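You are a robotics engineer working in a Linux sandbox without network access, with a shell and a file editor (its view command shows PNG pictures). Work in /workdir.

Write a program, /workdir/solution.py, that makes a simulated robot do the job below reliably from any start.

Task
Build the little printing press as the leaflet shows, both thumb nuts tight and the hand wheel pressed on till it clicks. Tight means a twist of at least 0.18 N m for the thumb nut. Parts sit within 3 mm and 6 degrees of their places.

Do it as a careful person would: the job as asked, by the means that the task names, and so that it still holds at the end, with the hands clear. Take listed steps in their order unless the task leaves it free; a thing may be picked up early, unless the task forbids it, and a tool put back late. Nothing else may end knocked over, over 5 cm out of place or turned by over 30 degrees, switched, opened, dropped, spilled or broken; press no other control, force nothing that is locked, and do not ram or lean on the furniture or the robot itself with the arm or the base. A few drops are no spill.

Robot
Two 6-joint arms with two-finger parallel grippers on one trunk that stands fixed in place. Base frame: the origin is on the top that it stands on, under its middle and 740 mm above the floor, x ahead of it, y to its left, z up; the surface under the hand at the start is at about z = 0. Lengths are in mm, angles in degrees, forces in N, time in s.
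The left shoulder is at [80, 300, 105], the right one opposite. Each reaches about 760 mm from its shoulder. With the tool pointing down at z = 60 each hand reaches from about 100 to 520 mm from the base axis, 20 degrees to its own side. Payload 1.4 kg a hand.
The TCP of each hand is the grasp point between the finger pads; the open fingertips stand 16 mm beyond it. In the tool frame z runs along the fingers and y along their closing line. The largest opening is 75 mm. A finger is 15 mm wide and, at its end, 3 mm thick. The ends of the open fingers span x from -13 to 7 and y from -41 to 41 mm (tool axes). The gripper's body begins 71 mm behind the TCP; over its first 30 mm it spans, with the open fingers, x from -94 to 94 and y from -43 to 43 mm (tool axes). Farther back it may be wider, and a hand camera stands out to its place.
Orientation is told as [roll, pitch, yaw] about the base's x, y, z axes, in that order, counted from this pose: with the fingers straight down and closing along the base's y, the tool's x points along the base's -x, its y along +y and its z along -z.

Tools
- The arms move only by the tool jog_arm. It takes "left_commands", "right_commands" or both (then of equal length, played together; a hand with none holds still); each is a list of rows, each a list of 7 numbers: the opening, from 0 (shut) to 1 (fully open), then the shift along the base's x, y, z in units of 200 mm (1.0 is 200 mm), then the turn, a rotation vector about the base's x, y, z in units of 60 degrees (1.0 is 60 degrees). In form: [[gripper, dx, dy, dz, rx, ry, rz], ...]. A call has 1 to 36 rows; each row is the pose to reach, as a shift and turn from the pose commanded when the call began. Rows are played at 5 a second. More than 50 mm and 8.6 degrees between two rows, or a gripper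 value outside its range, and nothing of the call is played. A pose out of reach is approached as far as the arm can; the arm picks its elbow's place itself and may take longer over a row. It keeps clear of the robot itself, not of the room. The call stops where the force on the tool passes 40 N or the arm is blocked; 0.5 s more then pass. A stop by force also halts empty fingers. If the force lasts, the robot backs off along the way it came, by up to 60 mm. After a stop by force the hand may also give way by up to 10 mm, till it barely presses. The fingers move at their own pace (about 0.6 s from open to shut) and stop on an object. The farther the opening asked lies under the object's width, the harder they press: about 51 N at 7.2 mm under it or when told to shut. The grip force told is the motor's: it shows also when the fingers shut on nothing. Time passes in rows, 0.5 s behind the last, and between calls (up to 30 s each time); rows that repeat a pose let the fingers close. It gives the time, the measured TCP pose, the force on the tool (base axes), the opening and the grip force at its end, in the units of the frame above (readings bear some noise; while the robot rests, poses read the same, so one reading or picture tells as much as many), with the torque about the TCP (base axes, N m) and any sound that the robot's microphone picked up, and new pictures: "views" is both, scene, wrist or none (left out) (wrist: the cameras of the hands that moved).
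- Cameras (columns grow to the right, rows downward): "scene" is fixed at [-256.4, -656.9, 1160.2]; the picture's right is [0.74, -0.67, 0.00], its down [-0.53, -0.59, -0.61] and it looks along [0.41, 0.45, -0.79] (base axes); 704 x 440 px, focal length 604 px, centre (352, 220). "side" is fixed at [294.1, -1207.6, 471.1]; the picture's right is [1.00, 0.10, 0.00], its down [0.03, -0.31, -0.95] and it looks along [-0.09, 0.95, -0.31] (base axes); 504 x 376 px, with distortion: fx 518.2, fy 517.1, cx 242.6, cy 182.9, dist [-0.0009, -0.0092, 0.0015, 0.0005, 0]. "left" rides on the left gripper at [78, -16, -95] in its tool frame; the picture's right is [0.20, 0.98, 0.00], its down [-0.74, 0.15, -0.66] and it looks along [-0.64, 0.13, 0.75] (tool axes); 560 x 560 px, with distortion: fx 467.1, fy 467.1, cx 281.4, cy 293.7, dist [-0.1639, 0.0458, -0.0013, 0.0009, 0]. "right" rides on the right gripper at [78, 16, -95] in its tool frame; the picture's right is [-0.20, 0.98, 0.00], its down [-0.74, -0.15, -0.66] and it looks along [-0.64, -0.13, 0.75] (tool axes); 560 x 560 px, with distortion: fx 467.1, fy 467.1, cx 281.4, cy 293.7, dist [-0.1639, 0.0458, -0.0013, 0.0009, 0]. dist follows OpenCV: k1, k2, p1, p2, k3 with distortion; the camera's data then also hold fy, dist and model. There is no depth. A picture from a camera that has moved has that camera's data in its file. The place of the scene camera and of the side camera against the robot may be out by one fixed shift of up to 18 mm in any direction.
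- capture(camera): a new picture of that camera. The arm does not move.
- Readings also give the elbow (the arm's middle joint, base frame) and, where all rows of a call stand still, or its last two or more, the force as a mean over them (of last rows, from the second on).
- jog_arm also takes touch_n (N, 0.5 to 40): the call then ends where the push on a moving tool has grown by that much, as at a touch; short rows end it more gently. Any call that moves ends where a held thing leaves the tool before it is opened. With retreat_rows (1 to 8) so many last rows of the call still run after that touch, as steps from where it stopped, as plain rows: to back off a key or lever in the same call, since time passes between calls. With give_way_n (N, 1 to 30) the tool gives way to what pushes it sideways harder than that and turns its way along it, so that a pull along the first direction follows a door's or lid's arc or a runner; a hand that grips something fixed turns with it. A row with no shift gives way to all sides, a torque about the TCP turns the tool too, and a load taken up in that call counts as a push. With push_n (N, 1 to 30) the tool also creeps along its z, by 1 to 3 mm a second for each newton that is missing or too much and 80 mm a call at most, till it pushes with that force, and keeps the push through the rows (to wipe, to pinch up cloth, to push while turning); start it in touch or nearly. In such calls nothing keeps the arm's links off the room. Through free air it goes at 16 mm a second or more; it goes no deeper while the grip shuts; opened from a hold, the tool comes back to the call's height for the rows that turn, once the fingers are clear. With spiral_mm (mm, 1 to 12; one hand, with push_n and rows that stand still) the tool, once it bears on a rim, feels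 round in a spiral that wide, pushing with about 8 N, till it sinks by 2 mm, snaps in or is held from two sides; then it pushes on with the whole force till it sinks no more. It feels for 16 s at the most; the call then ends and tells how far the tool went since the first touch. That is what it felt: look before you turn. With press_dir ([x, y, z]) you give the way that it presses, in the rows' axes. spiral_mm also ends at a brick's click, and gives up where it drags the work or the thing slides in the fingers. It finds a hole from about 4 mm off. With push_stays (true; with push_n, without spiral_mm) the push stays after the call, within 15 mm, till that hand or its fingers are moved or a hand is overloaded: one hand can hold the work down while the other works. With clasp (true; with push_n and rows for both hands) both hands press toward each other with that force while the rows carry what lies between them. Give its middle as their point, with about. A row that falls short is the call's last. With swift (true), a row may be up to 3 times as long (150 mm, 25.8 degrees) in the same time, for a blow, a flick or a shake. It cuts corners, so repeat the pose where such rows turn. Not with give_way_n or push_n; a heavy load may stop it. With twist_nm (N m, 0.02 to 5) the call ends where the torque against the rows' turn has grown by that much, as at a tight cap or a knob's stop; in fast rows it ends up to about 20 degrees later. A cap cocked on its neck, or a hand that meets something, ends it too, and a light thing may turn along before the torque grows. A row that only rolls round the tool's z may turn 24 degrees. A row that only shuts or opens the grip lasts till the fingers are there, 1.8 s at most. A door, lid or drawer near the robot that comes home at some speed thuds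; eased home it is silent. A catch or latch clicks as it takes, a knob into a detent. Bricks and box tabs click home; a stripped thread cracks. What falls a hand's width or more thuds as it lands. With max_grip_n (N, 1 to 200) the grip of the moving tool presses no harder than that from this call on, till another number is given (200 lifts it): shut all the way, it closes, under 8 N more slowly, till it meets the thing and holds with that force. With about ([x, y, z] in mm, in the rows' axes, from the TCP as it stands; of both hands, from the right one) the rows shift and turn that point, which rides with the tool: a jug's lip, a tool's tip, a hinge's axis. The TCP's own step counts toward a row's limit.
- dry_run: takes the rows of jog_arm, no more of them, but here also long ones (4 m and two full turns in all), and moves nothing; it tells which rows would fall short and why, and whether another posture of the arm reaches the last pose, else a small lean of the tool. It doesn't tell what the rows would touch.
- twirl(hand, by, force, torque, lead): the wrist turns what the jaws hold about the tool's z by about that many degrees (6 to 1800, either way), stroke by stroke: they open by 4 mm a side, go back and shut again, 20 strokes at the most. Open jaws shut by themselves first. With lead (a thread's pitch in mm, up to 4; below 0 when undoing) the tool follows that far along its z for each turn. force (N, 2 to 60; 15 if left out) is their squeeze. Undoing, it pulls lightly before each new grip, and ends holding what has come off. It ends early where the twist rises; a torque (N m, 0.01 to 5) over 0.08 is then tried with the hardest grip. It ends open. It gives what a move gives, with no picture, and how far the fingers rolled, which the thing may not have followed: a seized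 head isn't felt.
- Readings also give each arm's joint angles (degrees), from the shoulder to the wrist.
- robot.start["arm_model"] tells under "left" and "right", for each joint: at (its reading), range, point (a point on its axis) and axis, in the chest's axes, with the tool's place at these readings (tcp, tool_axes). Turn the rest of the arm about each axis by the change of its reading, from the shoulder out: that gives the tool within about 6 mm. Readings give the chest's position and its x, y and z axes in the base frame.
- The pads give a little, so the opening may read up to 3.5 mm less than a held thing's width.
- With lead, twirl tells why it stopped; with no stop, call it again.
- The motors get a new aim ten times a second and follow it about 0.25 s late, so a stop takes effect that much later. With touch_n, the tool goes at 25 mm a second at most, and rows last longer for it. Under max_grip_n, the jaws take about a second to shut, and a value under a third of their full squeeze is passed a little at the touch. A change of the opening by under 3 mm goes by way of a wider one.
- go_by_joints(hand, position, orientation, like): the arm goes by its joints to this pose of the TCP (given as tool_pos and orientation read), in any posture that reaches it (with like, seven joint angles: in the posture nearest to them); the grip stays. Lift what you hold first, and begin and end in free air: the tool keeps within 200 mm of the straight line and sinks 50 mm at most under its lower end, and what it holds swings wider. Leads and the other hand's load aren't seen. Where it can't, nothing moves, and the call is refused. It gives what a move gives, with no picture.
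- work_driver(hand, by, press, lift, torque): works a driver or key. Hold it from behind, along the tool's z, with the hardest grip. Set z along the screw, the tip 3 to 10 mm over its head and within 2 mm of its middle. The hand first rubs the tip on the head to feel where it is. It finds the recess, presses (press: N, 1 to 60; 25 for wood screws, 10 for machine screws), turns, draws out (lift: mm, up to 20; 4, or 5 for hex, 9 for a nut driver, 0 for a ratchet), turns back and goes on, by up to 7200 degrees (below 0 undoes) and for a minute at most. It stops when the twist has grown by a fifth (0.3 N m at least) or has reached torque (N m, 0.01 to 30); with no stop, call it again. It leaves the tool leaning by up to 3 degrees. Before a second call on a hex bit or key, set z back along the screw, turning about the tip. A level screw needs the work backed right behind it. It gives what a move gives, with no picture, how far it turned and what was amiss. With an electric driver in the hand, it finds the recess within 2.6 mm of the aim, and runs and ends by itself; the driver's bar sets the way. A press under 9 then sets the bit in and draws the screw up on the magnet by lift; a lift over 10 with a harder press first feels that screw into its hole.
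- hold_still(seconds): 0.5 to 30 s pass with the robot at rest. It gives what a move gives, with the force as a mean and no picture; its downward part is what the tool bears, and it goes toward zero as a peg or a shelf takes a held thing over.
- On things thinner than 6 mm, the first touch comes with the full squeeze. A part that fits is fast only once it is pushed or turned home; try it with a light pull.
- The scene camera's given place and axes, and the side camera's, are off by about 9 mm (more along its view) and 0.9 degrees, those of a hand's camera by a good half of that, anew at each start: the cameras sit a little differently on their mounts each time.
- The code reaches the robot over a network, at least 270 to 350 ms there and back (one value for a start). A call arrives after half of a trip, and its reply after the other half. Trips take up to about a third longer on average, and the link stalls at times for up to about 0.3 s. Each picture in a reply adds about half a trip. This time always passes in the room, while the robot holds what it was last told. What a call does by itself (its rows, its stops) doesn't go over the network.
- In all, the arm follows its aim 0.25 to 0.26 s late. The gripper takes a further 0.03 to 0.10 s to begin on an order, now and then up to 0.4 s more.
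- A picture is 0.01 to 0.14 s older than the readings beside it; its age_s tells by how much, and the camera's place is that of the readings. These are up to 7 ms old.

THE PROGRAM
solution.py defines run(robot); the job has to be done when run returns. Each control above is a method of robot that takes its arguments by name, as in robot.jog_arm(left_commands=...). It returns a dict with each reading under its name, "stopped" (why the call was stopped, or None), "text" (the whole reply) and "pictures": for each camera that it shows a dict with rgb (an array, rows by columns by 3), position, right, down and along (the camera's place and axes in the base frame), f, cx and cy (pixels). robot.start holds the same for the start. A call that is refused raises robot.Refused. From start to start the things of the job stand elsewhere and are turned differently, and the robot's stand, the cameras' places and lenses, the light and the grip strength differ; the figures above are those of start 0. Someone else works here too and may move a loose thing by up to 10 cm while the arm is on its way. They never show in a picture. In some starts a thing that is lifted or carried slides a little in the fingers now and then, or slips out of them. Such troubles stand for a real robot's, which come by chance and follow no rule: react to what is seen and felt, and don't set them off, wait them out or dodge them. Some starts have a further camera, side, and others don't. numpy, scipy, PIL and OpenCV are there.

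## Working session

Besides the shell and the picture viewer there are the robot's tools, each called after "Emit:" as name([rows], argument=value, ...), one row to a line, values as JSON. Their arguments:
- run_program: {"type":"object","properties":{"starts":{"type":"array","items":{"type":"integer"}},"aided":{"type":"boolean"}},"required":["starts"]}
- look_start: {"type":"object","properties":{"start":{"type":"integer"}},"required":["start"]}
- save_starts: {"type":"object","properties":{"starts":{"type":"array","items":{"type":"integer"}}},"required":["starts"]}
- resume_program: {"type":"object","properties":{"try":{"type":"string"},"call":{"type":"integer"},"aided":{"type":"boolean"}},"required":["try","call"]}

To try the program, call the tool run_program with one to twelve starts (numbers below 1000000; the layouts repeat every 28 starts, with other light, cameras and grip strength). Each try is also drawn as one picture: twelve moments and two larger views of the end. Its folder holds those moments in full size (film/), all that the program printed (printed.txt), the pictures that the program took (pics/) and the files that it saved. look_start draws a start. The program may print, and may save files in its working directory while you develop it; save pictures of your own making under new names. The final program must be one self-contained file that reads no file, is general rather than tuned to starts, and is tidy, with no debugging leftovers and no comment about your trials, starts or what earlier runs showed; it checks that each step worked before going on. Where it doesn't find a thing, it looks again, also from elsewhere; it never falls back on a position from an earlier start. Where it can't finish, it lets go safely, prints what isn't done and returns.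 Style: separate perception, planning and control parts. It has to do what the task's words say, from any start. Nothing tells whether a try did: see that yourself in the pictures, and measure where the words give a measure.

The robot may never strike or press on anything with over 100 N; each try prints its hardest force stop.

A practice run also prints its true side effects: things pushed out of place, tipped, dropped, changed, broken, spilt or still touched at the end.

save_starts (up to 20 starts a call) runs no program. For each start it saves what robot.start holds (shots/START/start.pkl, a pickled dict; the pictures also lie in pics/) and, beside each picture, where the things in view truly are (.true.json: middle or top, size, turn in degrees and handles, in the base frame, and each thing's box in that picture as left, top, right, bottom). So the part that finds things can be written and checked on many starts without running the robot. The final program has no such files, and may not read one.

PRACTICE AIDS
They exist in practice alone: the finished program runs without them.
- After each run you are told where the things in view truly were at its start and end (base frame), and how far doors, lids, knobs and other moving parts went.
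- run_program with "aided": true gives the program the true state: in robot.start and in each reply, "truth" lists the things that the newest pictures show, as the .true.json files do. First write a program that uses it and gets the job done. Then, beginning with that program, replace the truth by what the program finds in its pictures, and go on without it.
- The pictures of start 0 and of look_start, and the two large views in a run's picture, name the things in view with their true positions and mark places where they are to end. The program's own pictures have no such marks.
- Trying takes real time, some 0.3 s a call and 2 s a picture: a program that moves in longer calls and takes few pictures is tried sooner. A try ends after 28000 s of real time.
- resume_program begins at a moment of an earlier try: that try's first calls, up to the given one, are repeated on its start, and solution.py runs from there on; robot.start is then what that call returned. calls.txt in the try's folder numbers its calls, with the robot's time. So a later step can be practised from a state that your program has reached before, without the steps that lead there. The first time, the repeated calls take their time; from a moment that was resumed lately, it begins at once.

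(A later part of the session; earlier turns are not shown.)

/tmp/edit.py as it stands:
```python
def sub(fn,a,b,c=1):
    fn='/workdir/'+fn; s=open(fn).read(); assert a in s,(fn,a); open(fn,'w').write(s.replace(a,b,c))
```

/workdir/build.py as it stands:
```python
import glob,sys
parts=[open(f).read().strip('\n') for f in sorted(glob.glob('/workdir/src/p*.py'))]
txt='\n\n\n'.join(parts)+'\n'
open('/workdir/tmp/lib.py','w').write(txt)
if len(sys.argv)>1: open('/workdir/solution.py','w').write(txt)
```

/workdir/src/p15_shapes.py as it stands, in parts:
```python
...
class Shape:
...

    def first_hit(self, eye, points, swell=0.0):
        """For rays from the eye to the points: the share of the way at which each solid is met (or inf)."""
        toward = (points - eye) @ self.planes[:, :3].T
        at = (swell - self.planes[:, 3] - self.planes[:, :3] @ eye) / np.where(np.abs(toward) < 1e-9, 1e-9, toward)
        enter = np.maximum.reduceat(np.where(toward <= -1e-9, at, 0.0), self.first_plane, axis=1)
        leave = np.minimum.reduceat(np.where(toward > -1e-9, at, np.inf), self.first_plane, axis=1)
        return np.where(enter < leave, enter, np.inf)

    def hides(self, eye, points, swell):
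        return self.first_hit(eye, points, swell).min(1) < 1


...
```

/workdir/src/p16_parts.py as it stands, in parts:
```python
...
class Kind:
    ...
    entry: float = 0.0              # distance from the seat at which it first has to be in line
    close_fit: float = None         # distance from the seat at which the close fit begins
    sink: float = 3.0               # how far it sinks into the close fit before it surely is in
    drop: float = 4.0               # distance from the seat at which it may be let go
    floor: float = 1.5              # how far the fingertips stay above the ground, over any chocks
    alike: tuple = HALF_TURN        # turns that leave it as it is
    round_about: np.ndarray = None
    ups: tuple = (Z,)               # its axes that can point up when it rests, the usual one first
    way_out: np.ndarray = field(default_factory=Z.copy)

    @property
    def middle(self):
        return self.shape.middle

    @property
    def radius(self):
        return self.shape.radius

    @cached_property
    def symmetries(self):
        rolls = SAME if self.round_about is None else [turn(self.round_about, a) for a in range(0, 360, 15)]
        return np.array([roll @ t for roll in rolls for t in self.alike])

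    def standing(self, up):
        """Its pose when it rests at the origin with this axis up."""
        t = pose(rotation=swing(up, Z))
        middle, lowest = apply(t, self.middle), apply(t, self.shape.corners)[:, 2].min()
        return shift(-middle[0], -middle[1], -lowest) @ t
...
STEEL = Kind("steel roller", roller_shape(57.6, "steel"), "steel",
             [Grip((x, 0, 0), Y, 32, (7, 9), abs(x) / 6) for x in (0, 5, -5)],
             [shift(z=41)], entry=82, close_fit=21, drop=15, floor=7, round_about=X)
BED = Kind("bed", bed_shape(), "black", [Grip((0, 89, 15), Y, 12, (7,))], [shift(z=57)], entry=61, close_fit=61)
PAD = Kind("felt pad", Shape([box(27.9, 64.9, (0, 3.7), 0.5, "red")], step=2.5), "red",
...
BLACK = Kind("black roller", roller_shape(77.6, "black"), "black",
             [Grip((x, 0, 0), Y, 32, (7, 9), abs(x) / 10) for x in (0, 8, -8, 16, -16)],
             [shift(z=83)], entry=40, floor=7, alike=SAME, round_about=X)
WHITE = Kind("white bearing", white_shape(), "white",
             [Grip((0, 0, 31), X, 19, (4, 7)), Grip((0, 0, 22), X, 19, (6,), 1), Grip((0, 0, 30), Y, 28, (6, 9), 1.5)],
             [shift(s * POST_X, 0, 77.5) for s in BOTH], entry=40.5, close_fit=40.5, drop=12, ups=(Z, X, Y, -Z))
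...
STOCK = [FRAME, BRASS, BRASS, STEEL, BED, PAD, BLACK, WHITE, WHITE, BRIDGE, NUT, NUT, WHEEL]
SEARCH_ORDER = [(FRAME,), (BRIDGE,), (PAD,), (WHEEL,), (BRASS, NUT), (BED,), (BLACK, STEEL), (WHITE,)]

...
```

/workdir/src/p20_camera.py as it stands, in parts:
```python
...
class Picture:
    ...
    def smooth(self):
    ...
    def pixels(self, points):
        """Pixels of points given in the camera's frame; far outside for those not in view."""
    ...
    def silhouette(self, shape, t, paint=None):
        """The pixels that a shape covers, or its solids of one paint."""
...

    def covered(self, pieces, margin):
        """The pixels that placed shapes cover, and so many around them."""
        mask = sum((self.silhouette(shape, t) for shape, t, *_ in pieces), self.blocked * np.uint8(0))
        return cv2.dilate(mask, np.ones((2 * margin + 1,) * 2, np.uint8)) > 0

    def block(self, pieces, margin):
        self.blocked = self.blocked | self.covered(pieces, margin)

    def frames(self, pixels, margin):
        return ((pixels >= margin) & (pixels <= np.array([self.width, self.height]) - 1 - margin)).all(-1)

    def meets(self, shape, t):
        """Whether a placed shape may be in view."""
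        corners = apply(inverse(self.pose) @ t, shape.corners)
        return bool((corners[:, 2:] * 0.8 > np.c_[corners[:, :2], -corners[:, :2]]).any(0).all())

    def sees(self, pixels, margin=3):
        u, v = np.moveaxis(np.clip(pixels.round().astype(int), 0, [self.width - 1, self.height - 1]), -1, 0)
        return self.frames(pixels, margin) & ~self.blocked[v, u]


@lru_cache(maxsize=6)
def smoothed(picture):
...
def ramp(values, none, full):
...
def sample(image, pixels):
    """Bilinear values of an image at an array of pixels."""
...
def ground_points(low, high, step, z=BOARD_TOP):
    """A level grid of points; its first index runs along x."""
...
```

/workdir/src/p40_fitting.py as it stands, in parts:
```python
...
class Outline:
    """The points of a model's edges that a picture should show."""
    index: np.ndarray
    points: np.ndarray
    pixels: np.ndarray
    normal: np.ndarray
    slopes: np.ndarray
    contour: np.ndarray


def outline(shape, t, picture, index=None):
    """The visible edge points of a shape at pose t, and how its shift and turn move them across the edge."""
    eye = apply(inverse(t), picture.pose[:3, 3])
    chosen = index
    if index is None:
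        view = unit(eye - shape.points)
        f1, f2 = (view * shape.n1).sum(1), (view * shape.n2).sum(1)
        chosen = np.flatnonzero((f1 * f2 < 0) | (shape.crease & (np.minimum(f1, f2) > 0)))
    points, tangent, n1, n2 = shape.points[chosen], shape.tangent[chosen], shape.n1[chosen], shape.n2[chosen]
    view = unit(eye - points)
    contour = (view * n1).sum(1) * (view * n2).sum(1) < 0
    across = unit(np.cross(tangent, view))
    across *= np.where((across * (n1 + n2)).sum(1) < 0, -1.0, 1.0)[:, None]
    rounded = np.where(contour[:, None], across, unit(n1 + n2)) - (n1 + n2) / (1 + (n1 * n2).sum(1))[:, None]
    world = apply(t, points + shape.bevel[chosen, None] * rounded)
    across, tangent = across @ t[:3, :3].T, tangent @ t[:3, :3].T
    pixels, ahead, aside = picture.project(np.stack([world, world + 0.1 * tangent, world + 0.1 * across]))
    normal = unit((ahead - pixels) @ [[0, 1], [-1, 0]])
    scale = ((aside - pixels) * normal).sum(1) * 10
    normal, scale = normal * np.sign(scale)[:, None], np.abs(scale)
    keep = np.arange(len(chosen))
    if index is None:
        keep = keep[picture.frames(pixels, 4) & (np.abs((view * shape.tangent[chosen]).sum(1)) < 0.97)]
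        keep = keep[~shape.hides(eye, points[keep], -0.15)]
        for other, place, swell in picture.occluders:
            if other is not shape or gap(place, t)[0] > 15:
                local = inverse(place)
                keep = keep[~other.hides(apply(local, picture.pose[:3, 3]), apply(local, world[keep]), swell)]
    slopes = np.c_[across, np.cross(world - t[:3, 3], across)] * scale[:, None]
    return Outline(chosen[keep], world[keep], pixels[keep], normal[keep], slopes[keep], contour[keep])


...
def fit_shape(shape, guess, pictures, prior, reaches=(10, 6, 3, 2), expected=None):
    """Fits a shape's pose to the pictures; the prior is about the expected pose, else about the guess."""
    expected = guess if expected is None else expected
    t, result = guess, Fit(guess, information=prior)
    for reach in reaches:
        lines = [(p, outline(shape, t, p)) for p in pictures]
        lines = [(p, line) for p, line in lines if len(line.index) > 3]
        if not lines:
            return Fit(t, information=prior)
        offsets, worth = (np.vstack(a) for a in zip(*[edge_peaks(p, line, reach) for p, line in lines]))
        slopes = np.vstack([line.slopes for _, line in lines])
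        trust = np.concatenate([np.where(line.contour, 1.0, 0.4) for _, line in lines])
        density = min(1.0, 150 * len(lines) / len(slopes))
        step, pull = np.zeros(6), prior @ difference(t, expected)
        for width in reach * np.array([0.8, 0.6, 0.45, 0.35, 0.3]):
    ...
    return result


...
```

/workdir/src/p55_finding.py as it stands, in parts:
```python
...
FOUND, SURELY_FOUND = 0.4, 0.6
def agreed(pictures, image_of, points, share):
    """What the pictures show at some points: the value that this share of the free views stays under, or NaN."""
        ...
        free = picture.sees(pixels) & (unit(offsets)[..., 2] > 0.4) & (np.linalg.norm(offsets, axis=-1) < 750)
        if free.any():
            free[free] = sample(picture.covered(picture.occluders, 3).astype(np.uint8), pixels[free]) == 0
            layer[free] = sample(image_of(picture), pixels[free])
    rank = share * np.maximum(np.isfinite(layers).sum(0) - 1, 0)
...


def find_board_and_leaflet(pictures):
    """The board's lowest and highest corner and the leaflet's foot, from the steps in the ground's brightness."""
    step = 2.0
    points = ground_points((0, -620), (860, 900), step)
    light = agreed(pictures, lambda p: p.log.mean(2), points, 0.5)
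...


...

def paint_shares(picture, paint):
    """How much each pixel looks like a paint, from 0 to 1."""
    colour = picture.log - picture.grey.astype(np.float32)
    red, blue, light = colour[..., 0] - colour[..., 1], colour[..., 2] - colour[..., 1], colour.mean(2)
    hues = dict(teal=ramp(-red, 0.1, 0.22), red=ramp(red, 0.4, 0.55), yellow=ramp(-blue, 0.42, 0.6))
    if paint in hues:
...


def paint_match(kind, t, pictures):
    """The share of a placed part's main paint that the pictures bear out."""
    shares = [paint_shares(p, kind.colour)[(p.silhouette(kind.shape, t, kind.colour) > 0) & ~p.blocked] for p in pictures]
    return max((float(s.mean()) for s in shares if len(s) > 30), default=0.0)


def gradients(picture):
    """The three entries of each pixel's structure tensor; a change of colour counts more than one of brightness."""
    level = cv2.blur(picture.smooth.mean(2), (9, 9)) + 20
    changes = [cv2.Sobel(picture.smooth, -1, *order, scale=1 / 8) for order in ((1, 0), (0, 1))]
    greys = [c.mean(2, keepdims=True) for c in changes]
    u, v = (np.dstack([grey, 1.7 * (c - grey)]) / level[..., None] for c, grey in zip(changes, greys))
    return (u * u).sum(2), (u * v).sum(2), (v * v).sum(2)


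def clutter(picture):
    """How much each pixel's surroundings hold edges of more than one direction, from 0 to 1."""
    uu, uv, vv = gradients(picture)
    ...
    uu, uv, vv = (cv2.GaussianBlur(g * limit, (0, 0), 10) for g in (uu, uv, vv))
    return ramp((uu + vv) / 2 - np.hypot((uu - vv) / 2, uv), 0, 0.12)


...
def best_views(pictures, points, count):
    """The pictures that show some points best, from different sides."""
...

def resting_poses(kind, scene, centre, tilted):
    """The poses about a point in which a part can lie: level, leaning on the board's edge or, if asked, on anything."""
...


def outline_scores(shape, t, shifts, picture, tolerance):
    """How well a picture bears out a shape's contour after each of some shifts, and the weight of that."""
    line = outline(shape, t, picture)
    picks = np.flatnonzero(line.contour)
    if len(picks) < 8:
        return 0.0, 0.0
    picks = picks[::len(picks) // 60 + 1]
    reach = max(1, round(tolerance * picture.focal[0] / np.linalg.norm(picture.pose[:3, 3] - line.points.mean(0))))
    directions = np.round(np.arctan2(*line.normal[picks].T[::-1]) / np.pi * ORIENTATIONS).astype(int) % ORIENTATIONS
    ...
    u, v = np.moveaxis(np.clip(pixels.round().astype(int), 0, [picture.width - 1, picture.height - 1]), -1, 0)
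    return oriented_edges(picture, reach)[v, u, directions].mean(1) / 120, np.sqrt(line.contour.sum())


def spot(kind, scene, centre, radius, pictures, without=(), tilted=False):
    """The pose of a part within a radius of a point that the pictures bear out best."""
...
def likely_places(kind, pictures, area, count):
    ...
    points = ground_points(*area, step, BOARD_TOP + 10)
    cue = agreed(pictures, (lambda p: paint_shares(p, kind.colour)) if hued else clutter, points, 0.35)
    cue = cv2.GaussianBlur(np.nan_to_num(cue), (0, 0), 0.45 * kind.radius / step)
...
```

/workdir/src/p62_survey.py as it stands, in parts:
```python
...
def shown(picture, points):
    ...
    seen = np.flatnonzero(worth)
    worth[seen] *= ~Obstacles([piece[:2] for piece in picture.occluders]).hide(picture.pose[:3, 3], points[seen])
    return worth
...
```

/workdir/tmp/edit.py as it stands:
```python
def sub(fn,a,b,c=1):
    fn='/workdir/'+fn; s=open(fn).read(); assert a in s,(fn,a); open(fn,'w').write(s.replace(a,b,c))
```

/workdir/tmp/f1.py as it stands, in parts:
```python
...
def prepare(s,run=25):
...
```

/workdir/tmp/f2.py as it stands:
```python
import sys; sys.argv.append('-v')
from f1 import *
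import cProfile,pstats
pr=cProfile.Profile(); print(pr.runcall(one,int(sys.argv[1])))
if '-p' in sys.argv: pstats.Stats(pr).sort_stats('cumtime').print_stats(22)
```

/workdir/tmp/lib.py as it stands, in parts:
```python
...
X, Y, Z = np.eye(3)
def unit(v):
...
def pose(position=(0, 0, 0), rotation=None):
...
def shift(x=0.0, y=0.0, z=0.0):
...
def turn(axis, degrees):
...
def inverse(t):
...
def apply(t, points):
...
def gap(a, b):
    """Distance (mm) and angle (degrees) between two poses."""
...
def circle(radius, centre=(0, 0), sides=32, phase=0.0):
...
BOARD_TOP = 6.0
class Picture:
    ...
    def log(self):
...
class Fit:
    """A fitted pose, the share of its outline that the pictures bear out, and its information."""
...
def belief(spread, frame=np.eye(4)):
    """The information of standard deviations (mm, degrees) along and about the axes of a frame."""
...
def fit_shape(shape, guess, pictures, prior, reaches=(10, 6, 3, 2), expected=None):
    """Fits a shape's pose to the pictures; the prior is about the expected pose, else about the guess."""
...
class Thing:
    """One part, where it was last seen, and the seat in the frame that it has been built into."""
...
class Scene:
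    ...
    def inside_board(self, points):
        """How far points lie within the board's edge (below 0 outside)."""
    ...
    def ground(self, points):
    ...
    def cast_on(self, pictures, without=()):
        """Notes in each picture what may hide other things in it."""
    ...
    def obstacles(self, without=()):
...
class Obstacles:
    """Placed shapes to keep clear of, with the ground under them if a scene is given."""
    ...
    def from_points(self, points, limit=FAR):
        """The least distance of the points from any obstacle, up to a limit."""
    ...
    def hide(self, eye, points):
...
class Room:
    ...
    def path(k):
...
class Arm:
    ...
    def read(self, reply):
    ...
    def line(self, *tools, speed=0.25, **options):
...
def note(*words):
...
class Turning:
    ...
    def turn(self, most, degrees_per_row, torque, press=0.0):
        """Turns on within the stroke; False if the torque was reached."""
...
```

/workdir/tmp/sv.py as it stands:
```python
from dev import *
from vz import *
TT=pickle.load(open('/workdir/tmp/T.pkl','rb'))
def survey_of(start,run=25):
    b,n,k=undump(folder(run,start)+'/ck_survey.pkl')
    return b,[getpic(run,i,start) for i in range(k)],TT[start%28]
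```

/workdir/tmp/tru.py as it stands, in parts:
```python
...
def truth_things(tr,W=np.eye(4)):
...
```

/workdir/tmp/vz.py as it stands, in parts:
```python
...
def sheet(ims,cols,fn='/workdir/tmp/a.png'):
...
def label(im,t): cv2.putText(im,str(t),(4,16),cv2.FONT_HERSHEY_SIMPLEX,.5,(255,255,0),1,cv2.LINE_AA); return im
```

```bash
cd /workdir && python3 - <<'E'
import sys; sys.path.insert(0,'/workdir/tmp')
from edit import sub
sub('src/p15_shapes.py','''    def first_hit(self, eye, points, swell=0.0):
        """For rays from the eye to the points: the share of the way at which each solid is met (or inf)."""
        toward = (points - eye) @ self.planes[:, :3].T
        at = (swell - self.planes[:, 3] - self.planes[:, :3] @ eye) / np.where(np.abs(toward) < 1e-9, 1e-9, toward)
        enter = np.maximum.reduceat(np.where(toward <= -1e-9, at, 0.0), self.first_plane, axis=1)
        leave = np.minimum.reduceat(np.where(toward > -1e-9, at, np.inf), self.first_plane, axis=1)
        return np.where(enter < leave, enter, np.inf)

    def hides(self, eye, points, swell):
        return self.first_hit(eye, points, swell).min(1) < 1
''','''    def near_sight(self, eye, points, margin):
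        """Whether the lines of sight from the eye to the points pass within a margin of its bounding sphere."""
        rays, offset = points - eye, self.middle - eye
        share = np.clip(rays @ offset / ((rays * rays).sum(-1) + 1e-9), 0, 1)
        return ((share[..., None] * rays - offset) ** 2).sum(-1) < (self.radius + margin) ** 2

    def hides(self, eye, points, swell):
        """Whether the lines of sight from the eye to the points meet the shape, swollen by so much."""
        hidden = self.near_sight(eye, points, swell)
        if hidden.any():
            toward = self.planes[:, :3] @ (points[hidden] - eye).T
            facing = toward < 0
            at = (swell - self.planes[:, 3] - self.planes[:, :3] @ eye)[:, None] / (toward + 1e-12 * ~facing)
            enter = np.maximum.reduceat(at * facing, self.first_plane)
            leave = np.minimum.reduceat(np.where(facing, 1.0, at), self.first_plane)
            hidden[hidden] = (enter < np.minimum(leave, 1)).any(0)
        return hidden
''')
sub('src/p40_fitting.py','''        keep = keep[~shape.hides(eye, points[keep], -0.15)]
        for other, place, swell in picture.occluders:
            if other is not shape or gap(place, t)[0] > 15:
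                local = inverse(place)
                keep = keep[~other.hides(apply(local, picture.pose[:3, 3]), apply(local, world[keep]), swell)]
''','''        keep = keep[~shape.hides(eye, points[keep], -0.15)]
        keep = keep[~picture.hides(world[keep], but=(shape, t))]
''')
sub('src/p40_fitting.py','''def outline(shape, t, picture, index=None):
    """The visible edge points of a shape at pose t, and how its shift and turn move them across the edge."""
    eye = apply(inverse(t), picture.pose[:3, 3])
    chosen = index
    if index is None:
        view = unit(eye - shape.points)
        f1, f2 = (view * shape.n1).sum(1), (view * shape.n2).sum(1)
        chosen = np.flatnonzero((f1 * f2 < 0) | (shape.crease & (np.minimum(f1, f2) > 0)))
    points, tangent, n1, n2 = shape.points[chosen], shape.tangent[chosen], shape.n1[chosen], shape.n2[chosen]
    view = unit(eye - points)
    contour = (view * n1).sum(1) * (view * n2).sum(1) < 0
''','''def outline(shape, t, picture, creases=True):
    """The visible edge points of a shape at pose t, and how its shift and turn move them across the edge."""
    eye = apply(inverse(t), picture.pose[:3, 3])
    view = unit(eye - shape.points)
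    f1, f2, along = ((view * v).sum(1) for v in (shape.n1, shape.n2, shape.tangent))
    facing = (f1 * f2 < 0) | (shape.crease & creases & (np.minimum(f1, f2) > 0))
    chosen = np.flatnonzero(facing & (np.abs(along) < 0.97))
    points, tangent, n1, n2 = shape.points[chosen], shape.tangent[chosen], shape.n1[chosen], shape.n2[chosen]
    view, contour = view[chosen], (f1 * f2 < 0)[chosen]
''')
sub('src/p40_fitting.py','''    keep = np.arange(len(chosen))
    if index is None:
        keep = keep[picture.frames(pixels, 4) & (np.abs((view * shape.tangent[chosen]).sum(1)) < 0.97)]
        keep = keep[~shape.hides(eye, points[keep], -0.15)]
        keep = keep[~picture.hides(world[keep], but=(shape, t))]
''','''    keep = np.flatnonzero(picture.frames(pixels, 4))
    keep = keep[~shape.hides(eye, points[keep], -0.15)]
    keep = keep[~picture.hides(world[keep], but=(shape, t))]
''')
sub('src/p40_fitting.py','''    index: np.ndarray
''','')
sub('src/p40_fitting.py','Outline(chosen[keep], world','Outline(world')
sub('src/p40_fitting.py','len(line.index)','len(line.points)')
sub('src/p20_camera.py','''    def covered(self, pieces, margin):
        """The pixels that placed shapes cover, and so many around them."""
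        mask = sum((self.silhouette(shape, t) for shape, t, *_ in pieces), self.blocked * np.uint8(0))
        return cv2.dilate(mask, np.ones((2 * margin + 1,) * 2, np.uint8)) > 0

    def block(self, pieces, margin):
        self.blocked = self.blocked | self.covered(pieces, margin)
''','''    def block(self, pieces, margin):
        """Marks what placed shapes cover, and so many pixels around it, as not to be looked at."""
        covered = sum((self.silhouette(shape, t) for shape, t in pieces), self.blocked * np.uint8(0))
        self.blocked = self.blocked | (cv2.dilate(covered, np.ones((2 * margin + 1,) * 2, np.uint8)) > 0)

    def hides(self, points, margin=0.0, but=(None, None)):
        """Which points lie behind the picture's occluders; a placed shape is not counted against itself."""
        hidden, eye = np.zeros(len(points), bool), self.pose[:3, 3]
        if len(points):
            middle = (points.min(0) + points.max(0)) / 2
            spread = np.linalg.norm(points.max(0) - middle) + margin
            for shape, t, swell in self.occluders:
                own_eye, own_middle = (np.array([eye, middle]) - t[:3, 3]) @ t[:3, :3]
                if shape.near_sight(own_eye, own_middle, spread) and not (shape is but[0] and gap(t, but[1])[0] < 15):
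                    hidden |= shape.hides(own_eye, (points - t[:3, 3]) @ t[:3, :3], swell + margin)
        return hidden
''')
sub('src/p62_survey.py','''~Obstacles([piece[:2] for piece in picture.occluders]).hide(picture.pose[:3, 3], points[seen])''','~picture.hides(points[seen])')
sub('src/p55_finding.py','''        if free.any():
            free[free] = sample(picture.covered(picture.occluders, 3).astype(np.uint8), pixels[free]) == 0
''','''        free[free] = ~picture.hides(points[free], 3.0)
        if free.any():
''')
sub('src/p55_finding.py','''def clutter(picture):
    """How much each pixel's surroundings hold edges of more than one direction, from 0 to 1."""''','''@lru_cache(maxsize=40)
def clutter(picture):
    """How much each pixel's surroundings hold edges of more than one direction, from 0 to 255."""''')
sub('src/p55_finding.py','''    return ramp((uu + vv) / 2 - np.hypot((uu - vv) / 2, uv), 0, 0.12)''','''    return (255 * ramp((uu + vv) / 2 - np.hypot((uu - vv) / 2, uv), 0, 0.12)).astype(np.uint8)''')
sub('src/p55_finding.py','''(lambda p: paint_shares(p, kind.colour)) if hued else clutter, points''','''lambda p: paint_shares(p, kind.colour) if hued else clutter(p) / np.float32(255), points''')
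sub('src/p55_finding.py','''    line = outline(shape, t, picture)
    picks = np.flatnonzero(line.contour)
    if len(picks) < 8:
        return 0.0, 0.0
    picks = picks[::len(picks) // 60 + 1]
''','''    line = outline(shape, t, picture, creases=False)
    if len(line.points) < 8:
        return 0.0, 0.0
    picks = slice(0, None, len(line.points) // 60 + 1)
''')
sub('src/p55_finding.py','np.sqrt(line.contour.sum())','np.sqrt(len(line.points))')
sub('src/p55_finding.py','    step = 2.0\n    points = ground_points((0, -620)','    step = 2.5\n    points = ground_points((0, -620)')
sub('src/p55_finding.py','''    level = cv2.blur(picture.smooth.mean(2), (9, 9)) + 20
    changes = [cv2.Sobel(picture.smooth, -1, *order, scale=1 / 8) for order in ((1, 0), (0, 1))]
    greys = [c.mean(2, keepdims=True) for c in changes]
    u, v = (np.dstack([grey, 1.7 * (c - grey)]) / level[..., None] for c, grey in zip(changes, greys))
    return (u * u).sum(2), (u * v).sum(2), (v * v).sum(2)
''','''    layers = cv2.split(cv2.transform(picture.smooth, np.array([[1 / 3] * 3, [1.2, -1.2, 0], [0.7, 0.7, -1.4]])))
    level = 8 * (cv2.blur(layers[0], (9, 9)) + 20)
    u, v = (np.array([cv2.Sobel(layer, -1, *order) / level for layer in layers]) for order in ((1, 0), (0, 1)))
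    return (u * u).sum(0), (u * v).sum(0), (v * v).sum(0)
''')
E
grep -n "first_hit\|\.index\b" src/*.py; python3 build.py; cd tmp; export OMP_NUM_THREADS=1;python3 f2.py 56 -p | cut -c1-150
```

```text
src/p65_grasps.py:35:                    grasps.append(Grasp(tool, grip.width, grip.cost + 0.1 * grip.leads.index(lead)))
src/p65_grasps.py:254:                hold = (self.arms.index(self.holder) + 1) * len(self.grasps) - 1
src/p67_strokes.py:26:                angle = min(longest, step * ((fine[first:] + fine[:first] + [False]).index(False) - 1))
    spot frame [288.  60.  16.] 0.74 3578 [288.  58.  72.]
    spot bridge [ 376. -324.   16.] 0.81 1864 [ 375. -335.   18.]
    spot felt pad [344. 256.  16.] 0.76 1079 [345. 255.  16.]
    spot hand wheel [ 252. -388.   16.] 0.69 1051 [ 251. -381.   33.]
    spot thumb nut [ 320. -424.   16.] 0.76 606 [ 317. -423.   14.]
    spot thumb nut [ 104. -112.   16.] 0.8 700 [ 106. -112.   10.]
    spot brass bearing [284. 444.  16.] 0.79 1692 [285. 444.  17.]
    spot brass bearing [104. -24.  16.] 0.79 1487 [104. -23.  14.]
    spot bed [ 228. -296.   16.] 0.0 0 [ 228. -296.   17.]
    spot bed [ 260. -364.   16.] 0.0 0 [ 260. -364.   17.]
    spot bed [ 292. -432.   16.] 0.0 0 [ 292. -432.   17.]
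    spot bed [244. 364.  16.] 0.24 959 [239. 349.  10.]
    spot bed [ 204. -224.   16.] 0.0 0 [ 204. -224.   17.]
    spot bed [424. 348.  16.] 0.0 0 [424. 348.  17.]
    spot bed [200. 180.  16.] 0.11 1018 [243. 216.  18.]
    spot bed [224. 292.  16.] 0.31 1126 [250. 342.  23.]
    spot bed [ 360. -204.   16.] 0.08 1456 [ 346. -214.   22.]
    spot bed [288. 424.  16.] 0.35 1441 [344. 425.  19.]
    spot bed [ 336. -372.   16.] 0.0 0 [ 336. -372.   17.]
    spot bed [ 184. -152.   16.] 0.0 0 [ 184. -152.   17.]
    spot steel roller [ 228. -296.   16.] 0.3 529 [ 210. -274.   34.]
    spot steel roller [196. 168.  16.] 0.7 698 [197. 200.  22.]
    spot black roller [248. 380.  16.] 0.32 655 [251. 354.  12.]
    spot black roller [ 204. -248.   16.] 0.73 663 [ 197. -210.   22.]
    spot white bearing [ 232. -304.   16.] 0.73 1232 [ 228. -312.   26.]
    spot white bearing [ 352. -188.   16.] 0.75 1169 [ 351. -185.   26.]
56 board[-2.2  2.5] foot[65.3  0. ] 6s
 frame:0.74/1/0 bridg:0.81/1/0 felt :0.76/2/0 hand :0.69/1/0 thumb:0.80/2/41 brass:0.79/1/26 brass:0.79/3/0 thumb:0.76/1/1 black:0.73/2/0 steel:0.70/2
         6904829 function calls (6897340 primitive calls) in 114.456 seconds

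   Ordered by: cumulative time
   List reduced from 404 to 22 due to restriction <22>

   ncalls  tottime  percall  cumtime  percall filename:lineno(function)
        1    0.001    0.001  114.491  114.491 /workdir/tmp/f1.py:13(one)
        1    0.002    0.002  108.024  108.024 /workdir/tmp/lib.py:1212(find_parts)
 7511/188    0.015    0.000   91.522    0.487 {built-in method builtins.max}
       60    0.002    0.000   91.521    1.525 /workdir/tmp/lib.py:1223(<genexpr>)
       34    0.202    0.006   91.519    2.692 /workdir/tmp/lib.py:1174(spot)
     5211    7.220    0.001   55.835    0.011 /workdir/tmp/lib.py:1161(outline_scores)
     8632    4.945    0.001   37.545    0.004 /workdir/tmp/lib.py:880(outline)
      157    0.905    0.006   24.757    0.158 /workdir/tmp/lib.py:944(fit_shape)
    10012    2.938    0.000   24.415    0.002 /workdir/tmp/lib.py:575(hides)
       15    0.755    0.050   22.180    1.479 /workdir/tmp/lib.py:1047(agreed)
    35713    8.761    0.000   21.824    0.001 /workdir/tmp/lib.py:294(hides)
    14203    0.143    0.000   20.357    0.001 /workdir/tmp/lib.py:544(project)
       34    0.022    0.001   16.331    0.480 /workdir/tmp/lib.py:1199(likely_places)
    16243   12.037    0.001   13.986    0.001 /workdir/tmp/lib.py:533(pixels)
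   477787   13.845    0.000   13.845    0.000 {method 'reduce' of 'numpy.ufunc' objects}
   113589    4.829    0.000    9.889    0.000 /workdir/tmp/lib.py:288(near_sight)
      462    2.782    0.006    9.767    0.021 /workdir/tmp/lib.py:1083(paint_shares)
       63    0.177    0.003    7.103    0.113 /workdir/tmp/lib.py:1094(paint_match)
     3401    1.950    0.001    7.010    0.002 /workdir/tmp/lib.py:905(edge_peaks)
    48161    7.008    0.000    7.008    0.000 {method 'reduceat' of 'numpy.ufunc' objects}
       63    2.089    0.033    6.717    0.107 /workdir/tmp/lib.py:1117(oriented_edges)
    21139    0.088    0.000    6.687    0.000 {method 'mean' of 'numpy.ndarray' objects}
```

```bash
cd /workdir && python3 - <<'E'
s=open('src/p55_finding.py').read()
i=s.index('def resting_poses'); j=s.index('def outline_scores')
s=s[:i]+'''def resting_poses(kind, scene, centre, effort):
    """The poses at a point in which a part can lie: with effort 0 the usual way up, with 2 leaning on anything."""
    tilts = [np.eye(4)]
    if effort == 2:
        tilts = [turn(apply(turn(Z, a), X), 22 if kind.small else 7) for a in range(0, 360, 72)]
    elif kind.small and abs(scene.inside_board(centre)) < kind.radius:
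        inward = [scene.inside_board(centre + axis) - scene.inside_board(centre - axis) for axis in (X, Y, Z)]
        tilts += [turn(np.cross(inward, Z) + 1e-6, a) for a in (20, 40)]
    poses, seen = [], np.zeros((1, 4, 4))
    for up, yaw in itertools.product(kind.ups if effort else kind.ups[:1], range(0, 360, 15 if kind.small else 6)):
        level = turn(Z, yaw) @ kind.standing(up)
        if np.abs(seen - level).max((1, 2)).min() > 0.05:
            seen = np.vstack([seen, level @ kind.symmetries])
            poses += [tilt @ level for tilt in tilts]
    return [pose(centre - [*apply(t, kind.middle)[:2], apply(t, kind.shape.corners)[:, 2].min()]) @ t for t in poses]


'''+s[j:]
i=s.index('def spot(')
s=s[:i]+'''def spot(kind, scene, centre, pictures, effort, without=()):
    """The pose of a part near a point that the pictures bear out best."""
    step, radius = (2.0, 12) if kind.small else (4.0, 28)
    centre = np.r_[centre[:2], scene.ground(centre)]
    views = best_views(pictures, centre + np.c_[circle(0.6 * kind.radius, sides=6), np.full(6, 12)], 5)
    across = np.arange(-radius, radius + 0.1, step)
    shifts, guesses = np.array(list(itertools.product(across, across, [0] if kind.small else [0, 8]))), []
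    for t in resting_poses(kind, scene, centre, effort):
        scores = [outline_scores(kind.shape, t, shifts, p, 0.7 * step) for p in views[:3]]
        total = sum(score * weight for score, weight in scores) / (sum(weight for _, weight in scores) + 2)
        if np.ndim(total):
            guesses.append((total.max(), pose(shifts[np.argmax(total)]) @ t))
    others, best = Obstacles(scene.obstacles(without)), Fit(pose(centre))
    prior, reaches = belief((7, 7, 5, 8, 8, 10)), (6, 4, 3, 2) if kind.small else (16, 10, 6, 3, 2)
    for _, t in sorted(guesses, key=lambda guess: -guess[0])[:3 + 3 * effort]:
        fit = fit_shape(kind.shape, t, views, prior, reaches)
        if fit.score > best.score and others.from_points(apply(fit.pose, kind.shape.skin), 1) > -4:
            fit.score *= ramp(paint_match(kind, fit.pose, views), 0.1, 0.5)
            best = max(best, fit, key=lambda f: f.score)
    return best


def likely_places(kind, pictures, area, count):
    """The places in an area where the pictures show most of a part's paint, or of edges if it is pale."""
    step, pale = 4.0, kind.colour in ("steel", "white")
    points = ground_points(area[0] - kind.marks, area[1] + kind.marks, step, BOARD_TOP + 10)
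    cue = agreed(pictures, lambda p: clutter(p) / np.float32(255) if pale else paint_shares(p, kind.colour), points, 0.35)
    cue = cv2.GaussianBlur(np.nan_to_num(cue), (0, 0), 0.45 * (kind.radius - kind.marks) / step)
    if kind.marks:
        ends = [ndimage.shift(cue, end, order=0) for end in circle(kind.marks / step, sides=72)]
        cue = np.minimum(ends[:36], ends[36:]).max(0)
    places = []
    while len(places) < count and cue.max() > 0.04:
        places.append(points[np.unravel_index(np.argmax(cue), cue.shape)])
        cue[np.linalg.norm(points - places[-1], axis=-1) < (22 if kind.small else 45)] = 0
    return places


def choose(candidates, wanted, least):
    """The best of some scored things that are wanted and lie apart."""
    chosen, wanted = [], list(wanted)
    for score, thing in sorted(candidates, key=lambda candidate: -candidate[0]):
        apart = all(np.linalg.norm(thing.middle - other.middle) > 18 for other in chosen)
        if score > least and thing.kind in wanted and apart:
            wanted.remove(thing.kind)
            chosen.append(thing)
    return chosen


def find_parts(wanted, scene, pictures, area):
    """Adds to the scene those of the wanted parts that the pictures show in an area, and returns them."""
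    found = []
    for kinds in SEARCH_ORDER:
        missing, candidates = [kind for kind in wanted if kind in kinds], []
        scene.cast_on(pictures)
        places = likely_places(kinds[0], pictures, area, 4 + 2 * len(missing)) if missing else []
        for effort, place in itertools.product(range(3), places):
            sure = choose(candidates, missing, SURELY_FOUND)
            if len(sure) < len(missing) and all(np.linalg.norm(t.middle - place) > t.kind.radius for t in sure):
                fits = [(kind, spot(kind, scene, place, pictures, effort)) for kind in kinds]
                candidates += [(fit.score, Thing(kind, fit.pose)) for kind, fit in fits]
                note("spot", place, effort, [(kind.name, round(fit.score, 2)) for kind, fit in fits])
        things = choose(candidates, missing, FOUND)
        scene.things += things
        found += things
    return found
'''
s=s.replace('''def paint_shares(picture, paint):
    """How much each pixel looks like a paint, from 0 to 1."""
    colour = picture.log - picture.grey.astype(np.float32)
    red, blue, light = colour[..., 0] - colour[..., 1], colour[..., 2] - colour[..., 1], colour.mean(2)
''','''def paint_shares(picture, paint, pixels=...):
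    """How much each pixel looks like a paint, from 0 to 1."""
    red, green, blue = np.moveaxis(np.log(picture.smooth[pixels] + 10) - picture.grey.astype(np.float32), -1, 0)
    red, blue, light = red - green, blue - green, (red + green + blue) / 3
''')
s=s.replace("paint_shares(p, kind.colour)[(p.silhouette(kind.shape, t, kind.colour) > 0) & ~p.blocked]","paint_shares(p, kind.colour, (p.silhouette(kind.shape, t, kind.colour) > 0) & ~p.blocked)")
open('src/p55_finding.py','w').write(s)
import sys; sys.path.insert(0,'/workdir/tmp')
from edit import sub
sub('src/p16_parts.py','''    way_out: np.ndarray = field(default_factory=Z.copy)
''','''    way_out: np.ndarray = field(default_factory=Z.copy)
    marks: float = 0.0              # how far to either side of its middle its colour shows
''')
sub('src/p16_parts.py','''    @cached_property
    def symmetries''','''    @property
    def small(self):
        return self.radius < 40

    @cached_property
    def symmetries''')
sub('src/p16_parts.py','entry=61, close_fit=61)','entry=61, close_fit=61,\n           marks=89)')
sub('src/p16_parts.py','(BED,), (BLACK, STEEL), (WHITE,)]','(BED,), (BLACK,), (STEEL,), (WHITE,)]')
E
python3 build.py; cd tmp; export OMP_NUM_THREADS=1; python3 f1.py 56 57 58 59 60 61 62 63 64 65 66 67
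```

```text
56 board[-2.2  2.5] foot[65.3  0. ] 7s
 frame:0.74/1/0 bridg:0.81/1/0 felt :0.76/2/0 hand :0.69/1/0 thumb:0.80/2/41 brass:0.79/1/26 brass:0.79/3/0 thumb:0.76/1/1 bed:0.78/2/0 black:0.74/2/0 white:0.75/1/0 white:0.73/1/0 N=12 120s
57 board[-2.2  0. ] foot[67.8  2.5] 6s
 frame:0.68/3/0 bridg:0.76/3/0 felt :0.82/3/2 hand :0.64/4/1 thumb:0.85/1/2 thumb:0.83/2/3 brass:0.78/2/1 brass:0.78/1/1 bed:0.76/4/7 black:0.66/3/0 steel:0.65/3/1 white:0.80/4/1 white:0.77/2/1 N=13 50s
58 board[-2.2  0. ] foot[67.8  2.5] 6s
 frame:0.68/0/1 bridg:0.77/2/0 felt :0.84/2/1 hand :0.77/3/0 thumb:0.85/1/3 thumb:0.80/3/2 brass:0.73/1/2 brass:0.72/1/1 bed:0.68/2/5 black:0.58/19/180 white:0.80/2/0 white:0.78/2/1 N=12 183s
59 board[-2.2  0. ] foot[65.3  2.5] 7s
 frame:0.67/1/0 bridg:0.79/2/0 felt :0.83/1/1 hand :0.75/1/0 thumb:0.85/1/4 thumb:0.80/1/4 brass:0.77/1/21 brass:0.72/1/1 bed:0.75/1/4 black:0.67/1/0 steel:0.45/558/12 white:0.79/1/0 white:0.76/1/1 N=13 96s
60 board[-2.2  0. ] foot[67.8  2.5] 6s
 frame:0.73/1/0 bridg:0.85/2/0 felt :0.84/1/1 hand :0.77/2/0 thumb:0.87/3/2 thumb:0.81/1/2 brass:0.80/2/0 brass:0.76/1/1 bed:0.77/1/0 black:0.73/2/1 steel:0.68/1/0 white:0.84/1/0 white:0.81/2/0 N=13 46s
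61 board[-2.2 -2.5] foot[67.8  2.5] 6s
 frame:0.68/1/0 bridg:0.76/3/0 felt :0.85/1/1 hand :0.79/3/0 thumb:0.85/1/2 thumb:0.82/1/2 brass:0.76/2/13 brass:0.74/1/1 bed:0.69/2/3 black:0.61/2/1 steel:0.66/1/0 white:0.77/2/0 white:0.43/9/120 N=13 116s
62 board[-2.2  0. ] foot[65.3  2.5] 6s
 frame:0.67/1/0 bridg:0.77/2/0 felt :0.81/2/1 hand :0.77/2/0 thumb:0.87/1/2 thumb:0.83/1/1 brass:0.79/2/0 brass:0.70/3/1 bed:0.74/3/6 black:0.64/21/180 steel:0.69/2/1 white:0.76/3/1 white:0.75/1/1 N=13 47s
63 board[-2.2  0. ] foot[67.8  2.5] 5s
 frame:0.71/1/180 bridg:0.70/1/0 felt :0.79/1/1 hand :0.67/0/0 brass:0.79/1/1 brass:0.78/1/1 thumb:0.75/1/2 thumb:0.70/1/1 bed:0.66/2/4 black:0.63/1/0 steel:0.70/1/0 white:0.74/1/0 white:0.72/0/0 N=13 50s
64 board[0.3 0. ] foot[65.3  2.5] 6s
 frame:0.73/1/0 bridg:0.79/1/0 felt :0.83/1/1 hand :0.79/0/0 thumb:0.86/1/2 thumb:0.81/0/1 brass:0.80/1/1 brass:0.80/1/1 bed:0.69/1/4 black:0.69/1/1 steel:0.68/0/0 white:0.84/0/0 white:0.70/0/1 N=13 77s
65 board[-2.2  0. ] foot[67.8  5. ] 5s
 frame:0.70/2/0 bridg:0.81/3/0 felt :0.82/1/1 hand :0.80/4/0 thumb:0.85/4/3 thumb:0.80/4/4 brass:0.80/1/1 brass:0.79/1/1 bed:0.69/1/4 black:0.67/2/180 white:0.79/4/0 N=11 175s
66 board[-2.2  0. ] foot[67.8  5. ] 7s
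 frame:0.73/1/180 bridg:0.77/3/0 felt :0.77/1/1 hand :0.71/3/0 thumb:0.82/2/1 brass:0.81/1/1 brass:0.79/0/1 thumb:0.66/1/2 bed:0.69/2/6 black:0.71/2/1 steel:0.62/2/0 white:0.83/2/0 white:0.67/2/0 N=13 55s
Still running in the background as job /tmp/bash_jobs.1000/ef289fd90108 (pid 4858).
```

```bash
cd /workdir/tmp; sleep 20; cat /tmp/bash_jobs.1000/ef289fd90108/stdout | tail -2; cat > f3.py <<'E'
from f1 import *
def cue(s):
    b,P,tr,sc,foot=prepare(s); T=truth_things(tr,b.W); sc.things=[t for t in T if t.kind not in (STEEL,WHITE)]; sc.cast_on(P)
    pts=ground_points(*WORK_AREA,4.0,16); c=agreed(P,lambda p:clutter(p)/np.float32(255),pts,.35)
    im=np.dstack([np.nan_to_num(c)*255]*3).astype(np.uint8); im[np.isnan(c)]=(0,0,120); im=cv2.resize(im,None,fx=2,fy=2,interpolation=0)
    for t in T:
        if t.kind in (STEEL,WHITE): i,j=(t.middle[:2]-WORK_AREA[0])/2; cv2.circle(im,(int(j),int(i)),14,(255,0,0),1)
    return label(np.ascontiguousarray(im[::-1,::-1]),s)
if __name__=='__main__':
    with Pool(2) as p: sheet(p.map(cue,[int(a) for a in sys.argv[1:]]),2)
E
export OMP_NUM_THREADS=1; python3 f3.py 56 58 59 61 65 66
```

```text
67 board[-2.2 -2.5] foot[67.8  2.5] 7s
 frame:0.68/1/180 bridg:0.72/2/1 felt :0.85/1/1 hand :0.63/0/1 thumb:0.77/0/4 brass:0.76/1/2 thumb:0.76/0/3 brass:0.66/1/1 bed:0.71/2/10 black:0.74/0/0 steel:0.58/1/1 white:0.73/1/0 white:0.62/1/15 N=13 104s
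```

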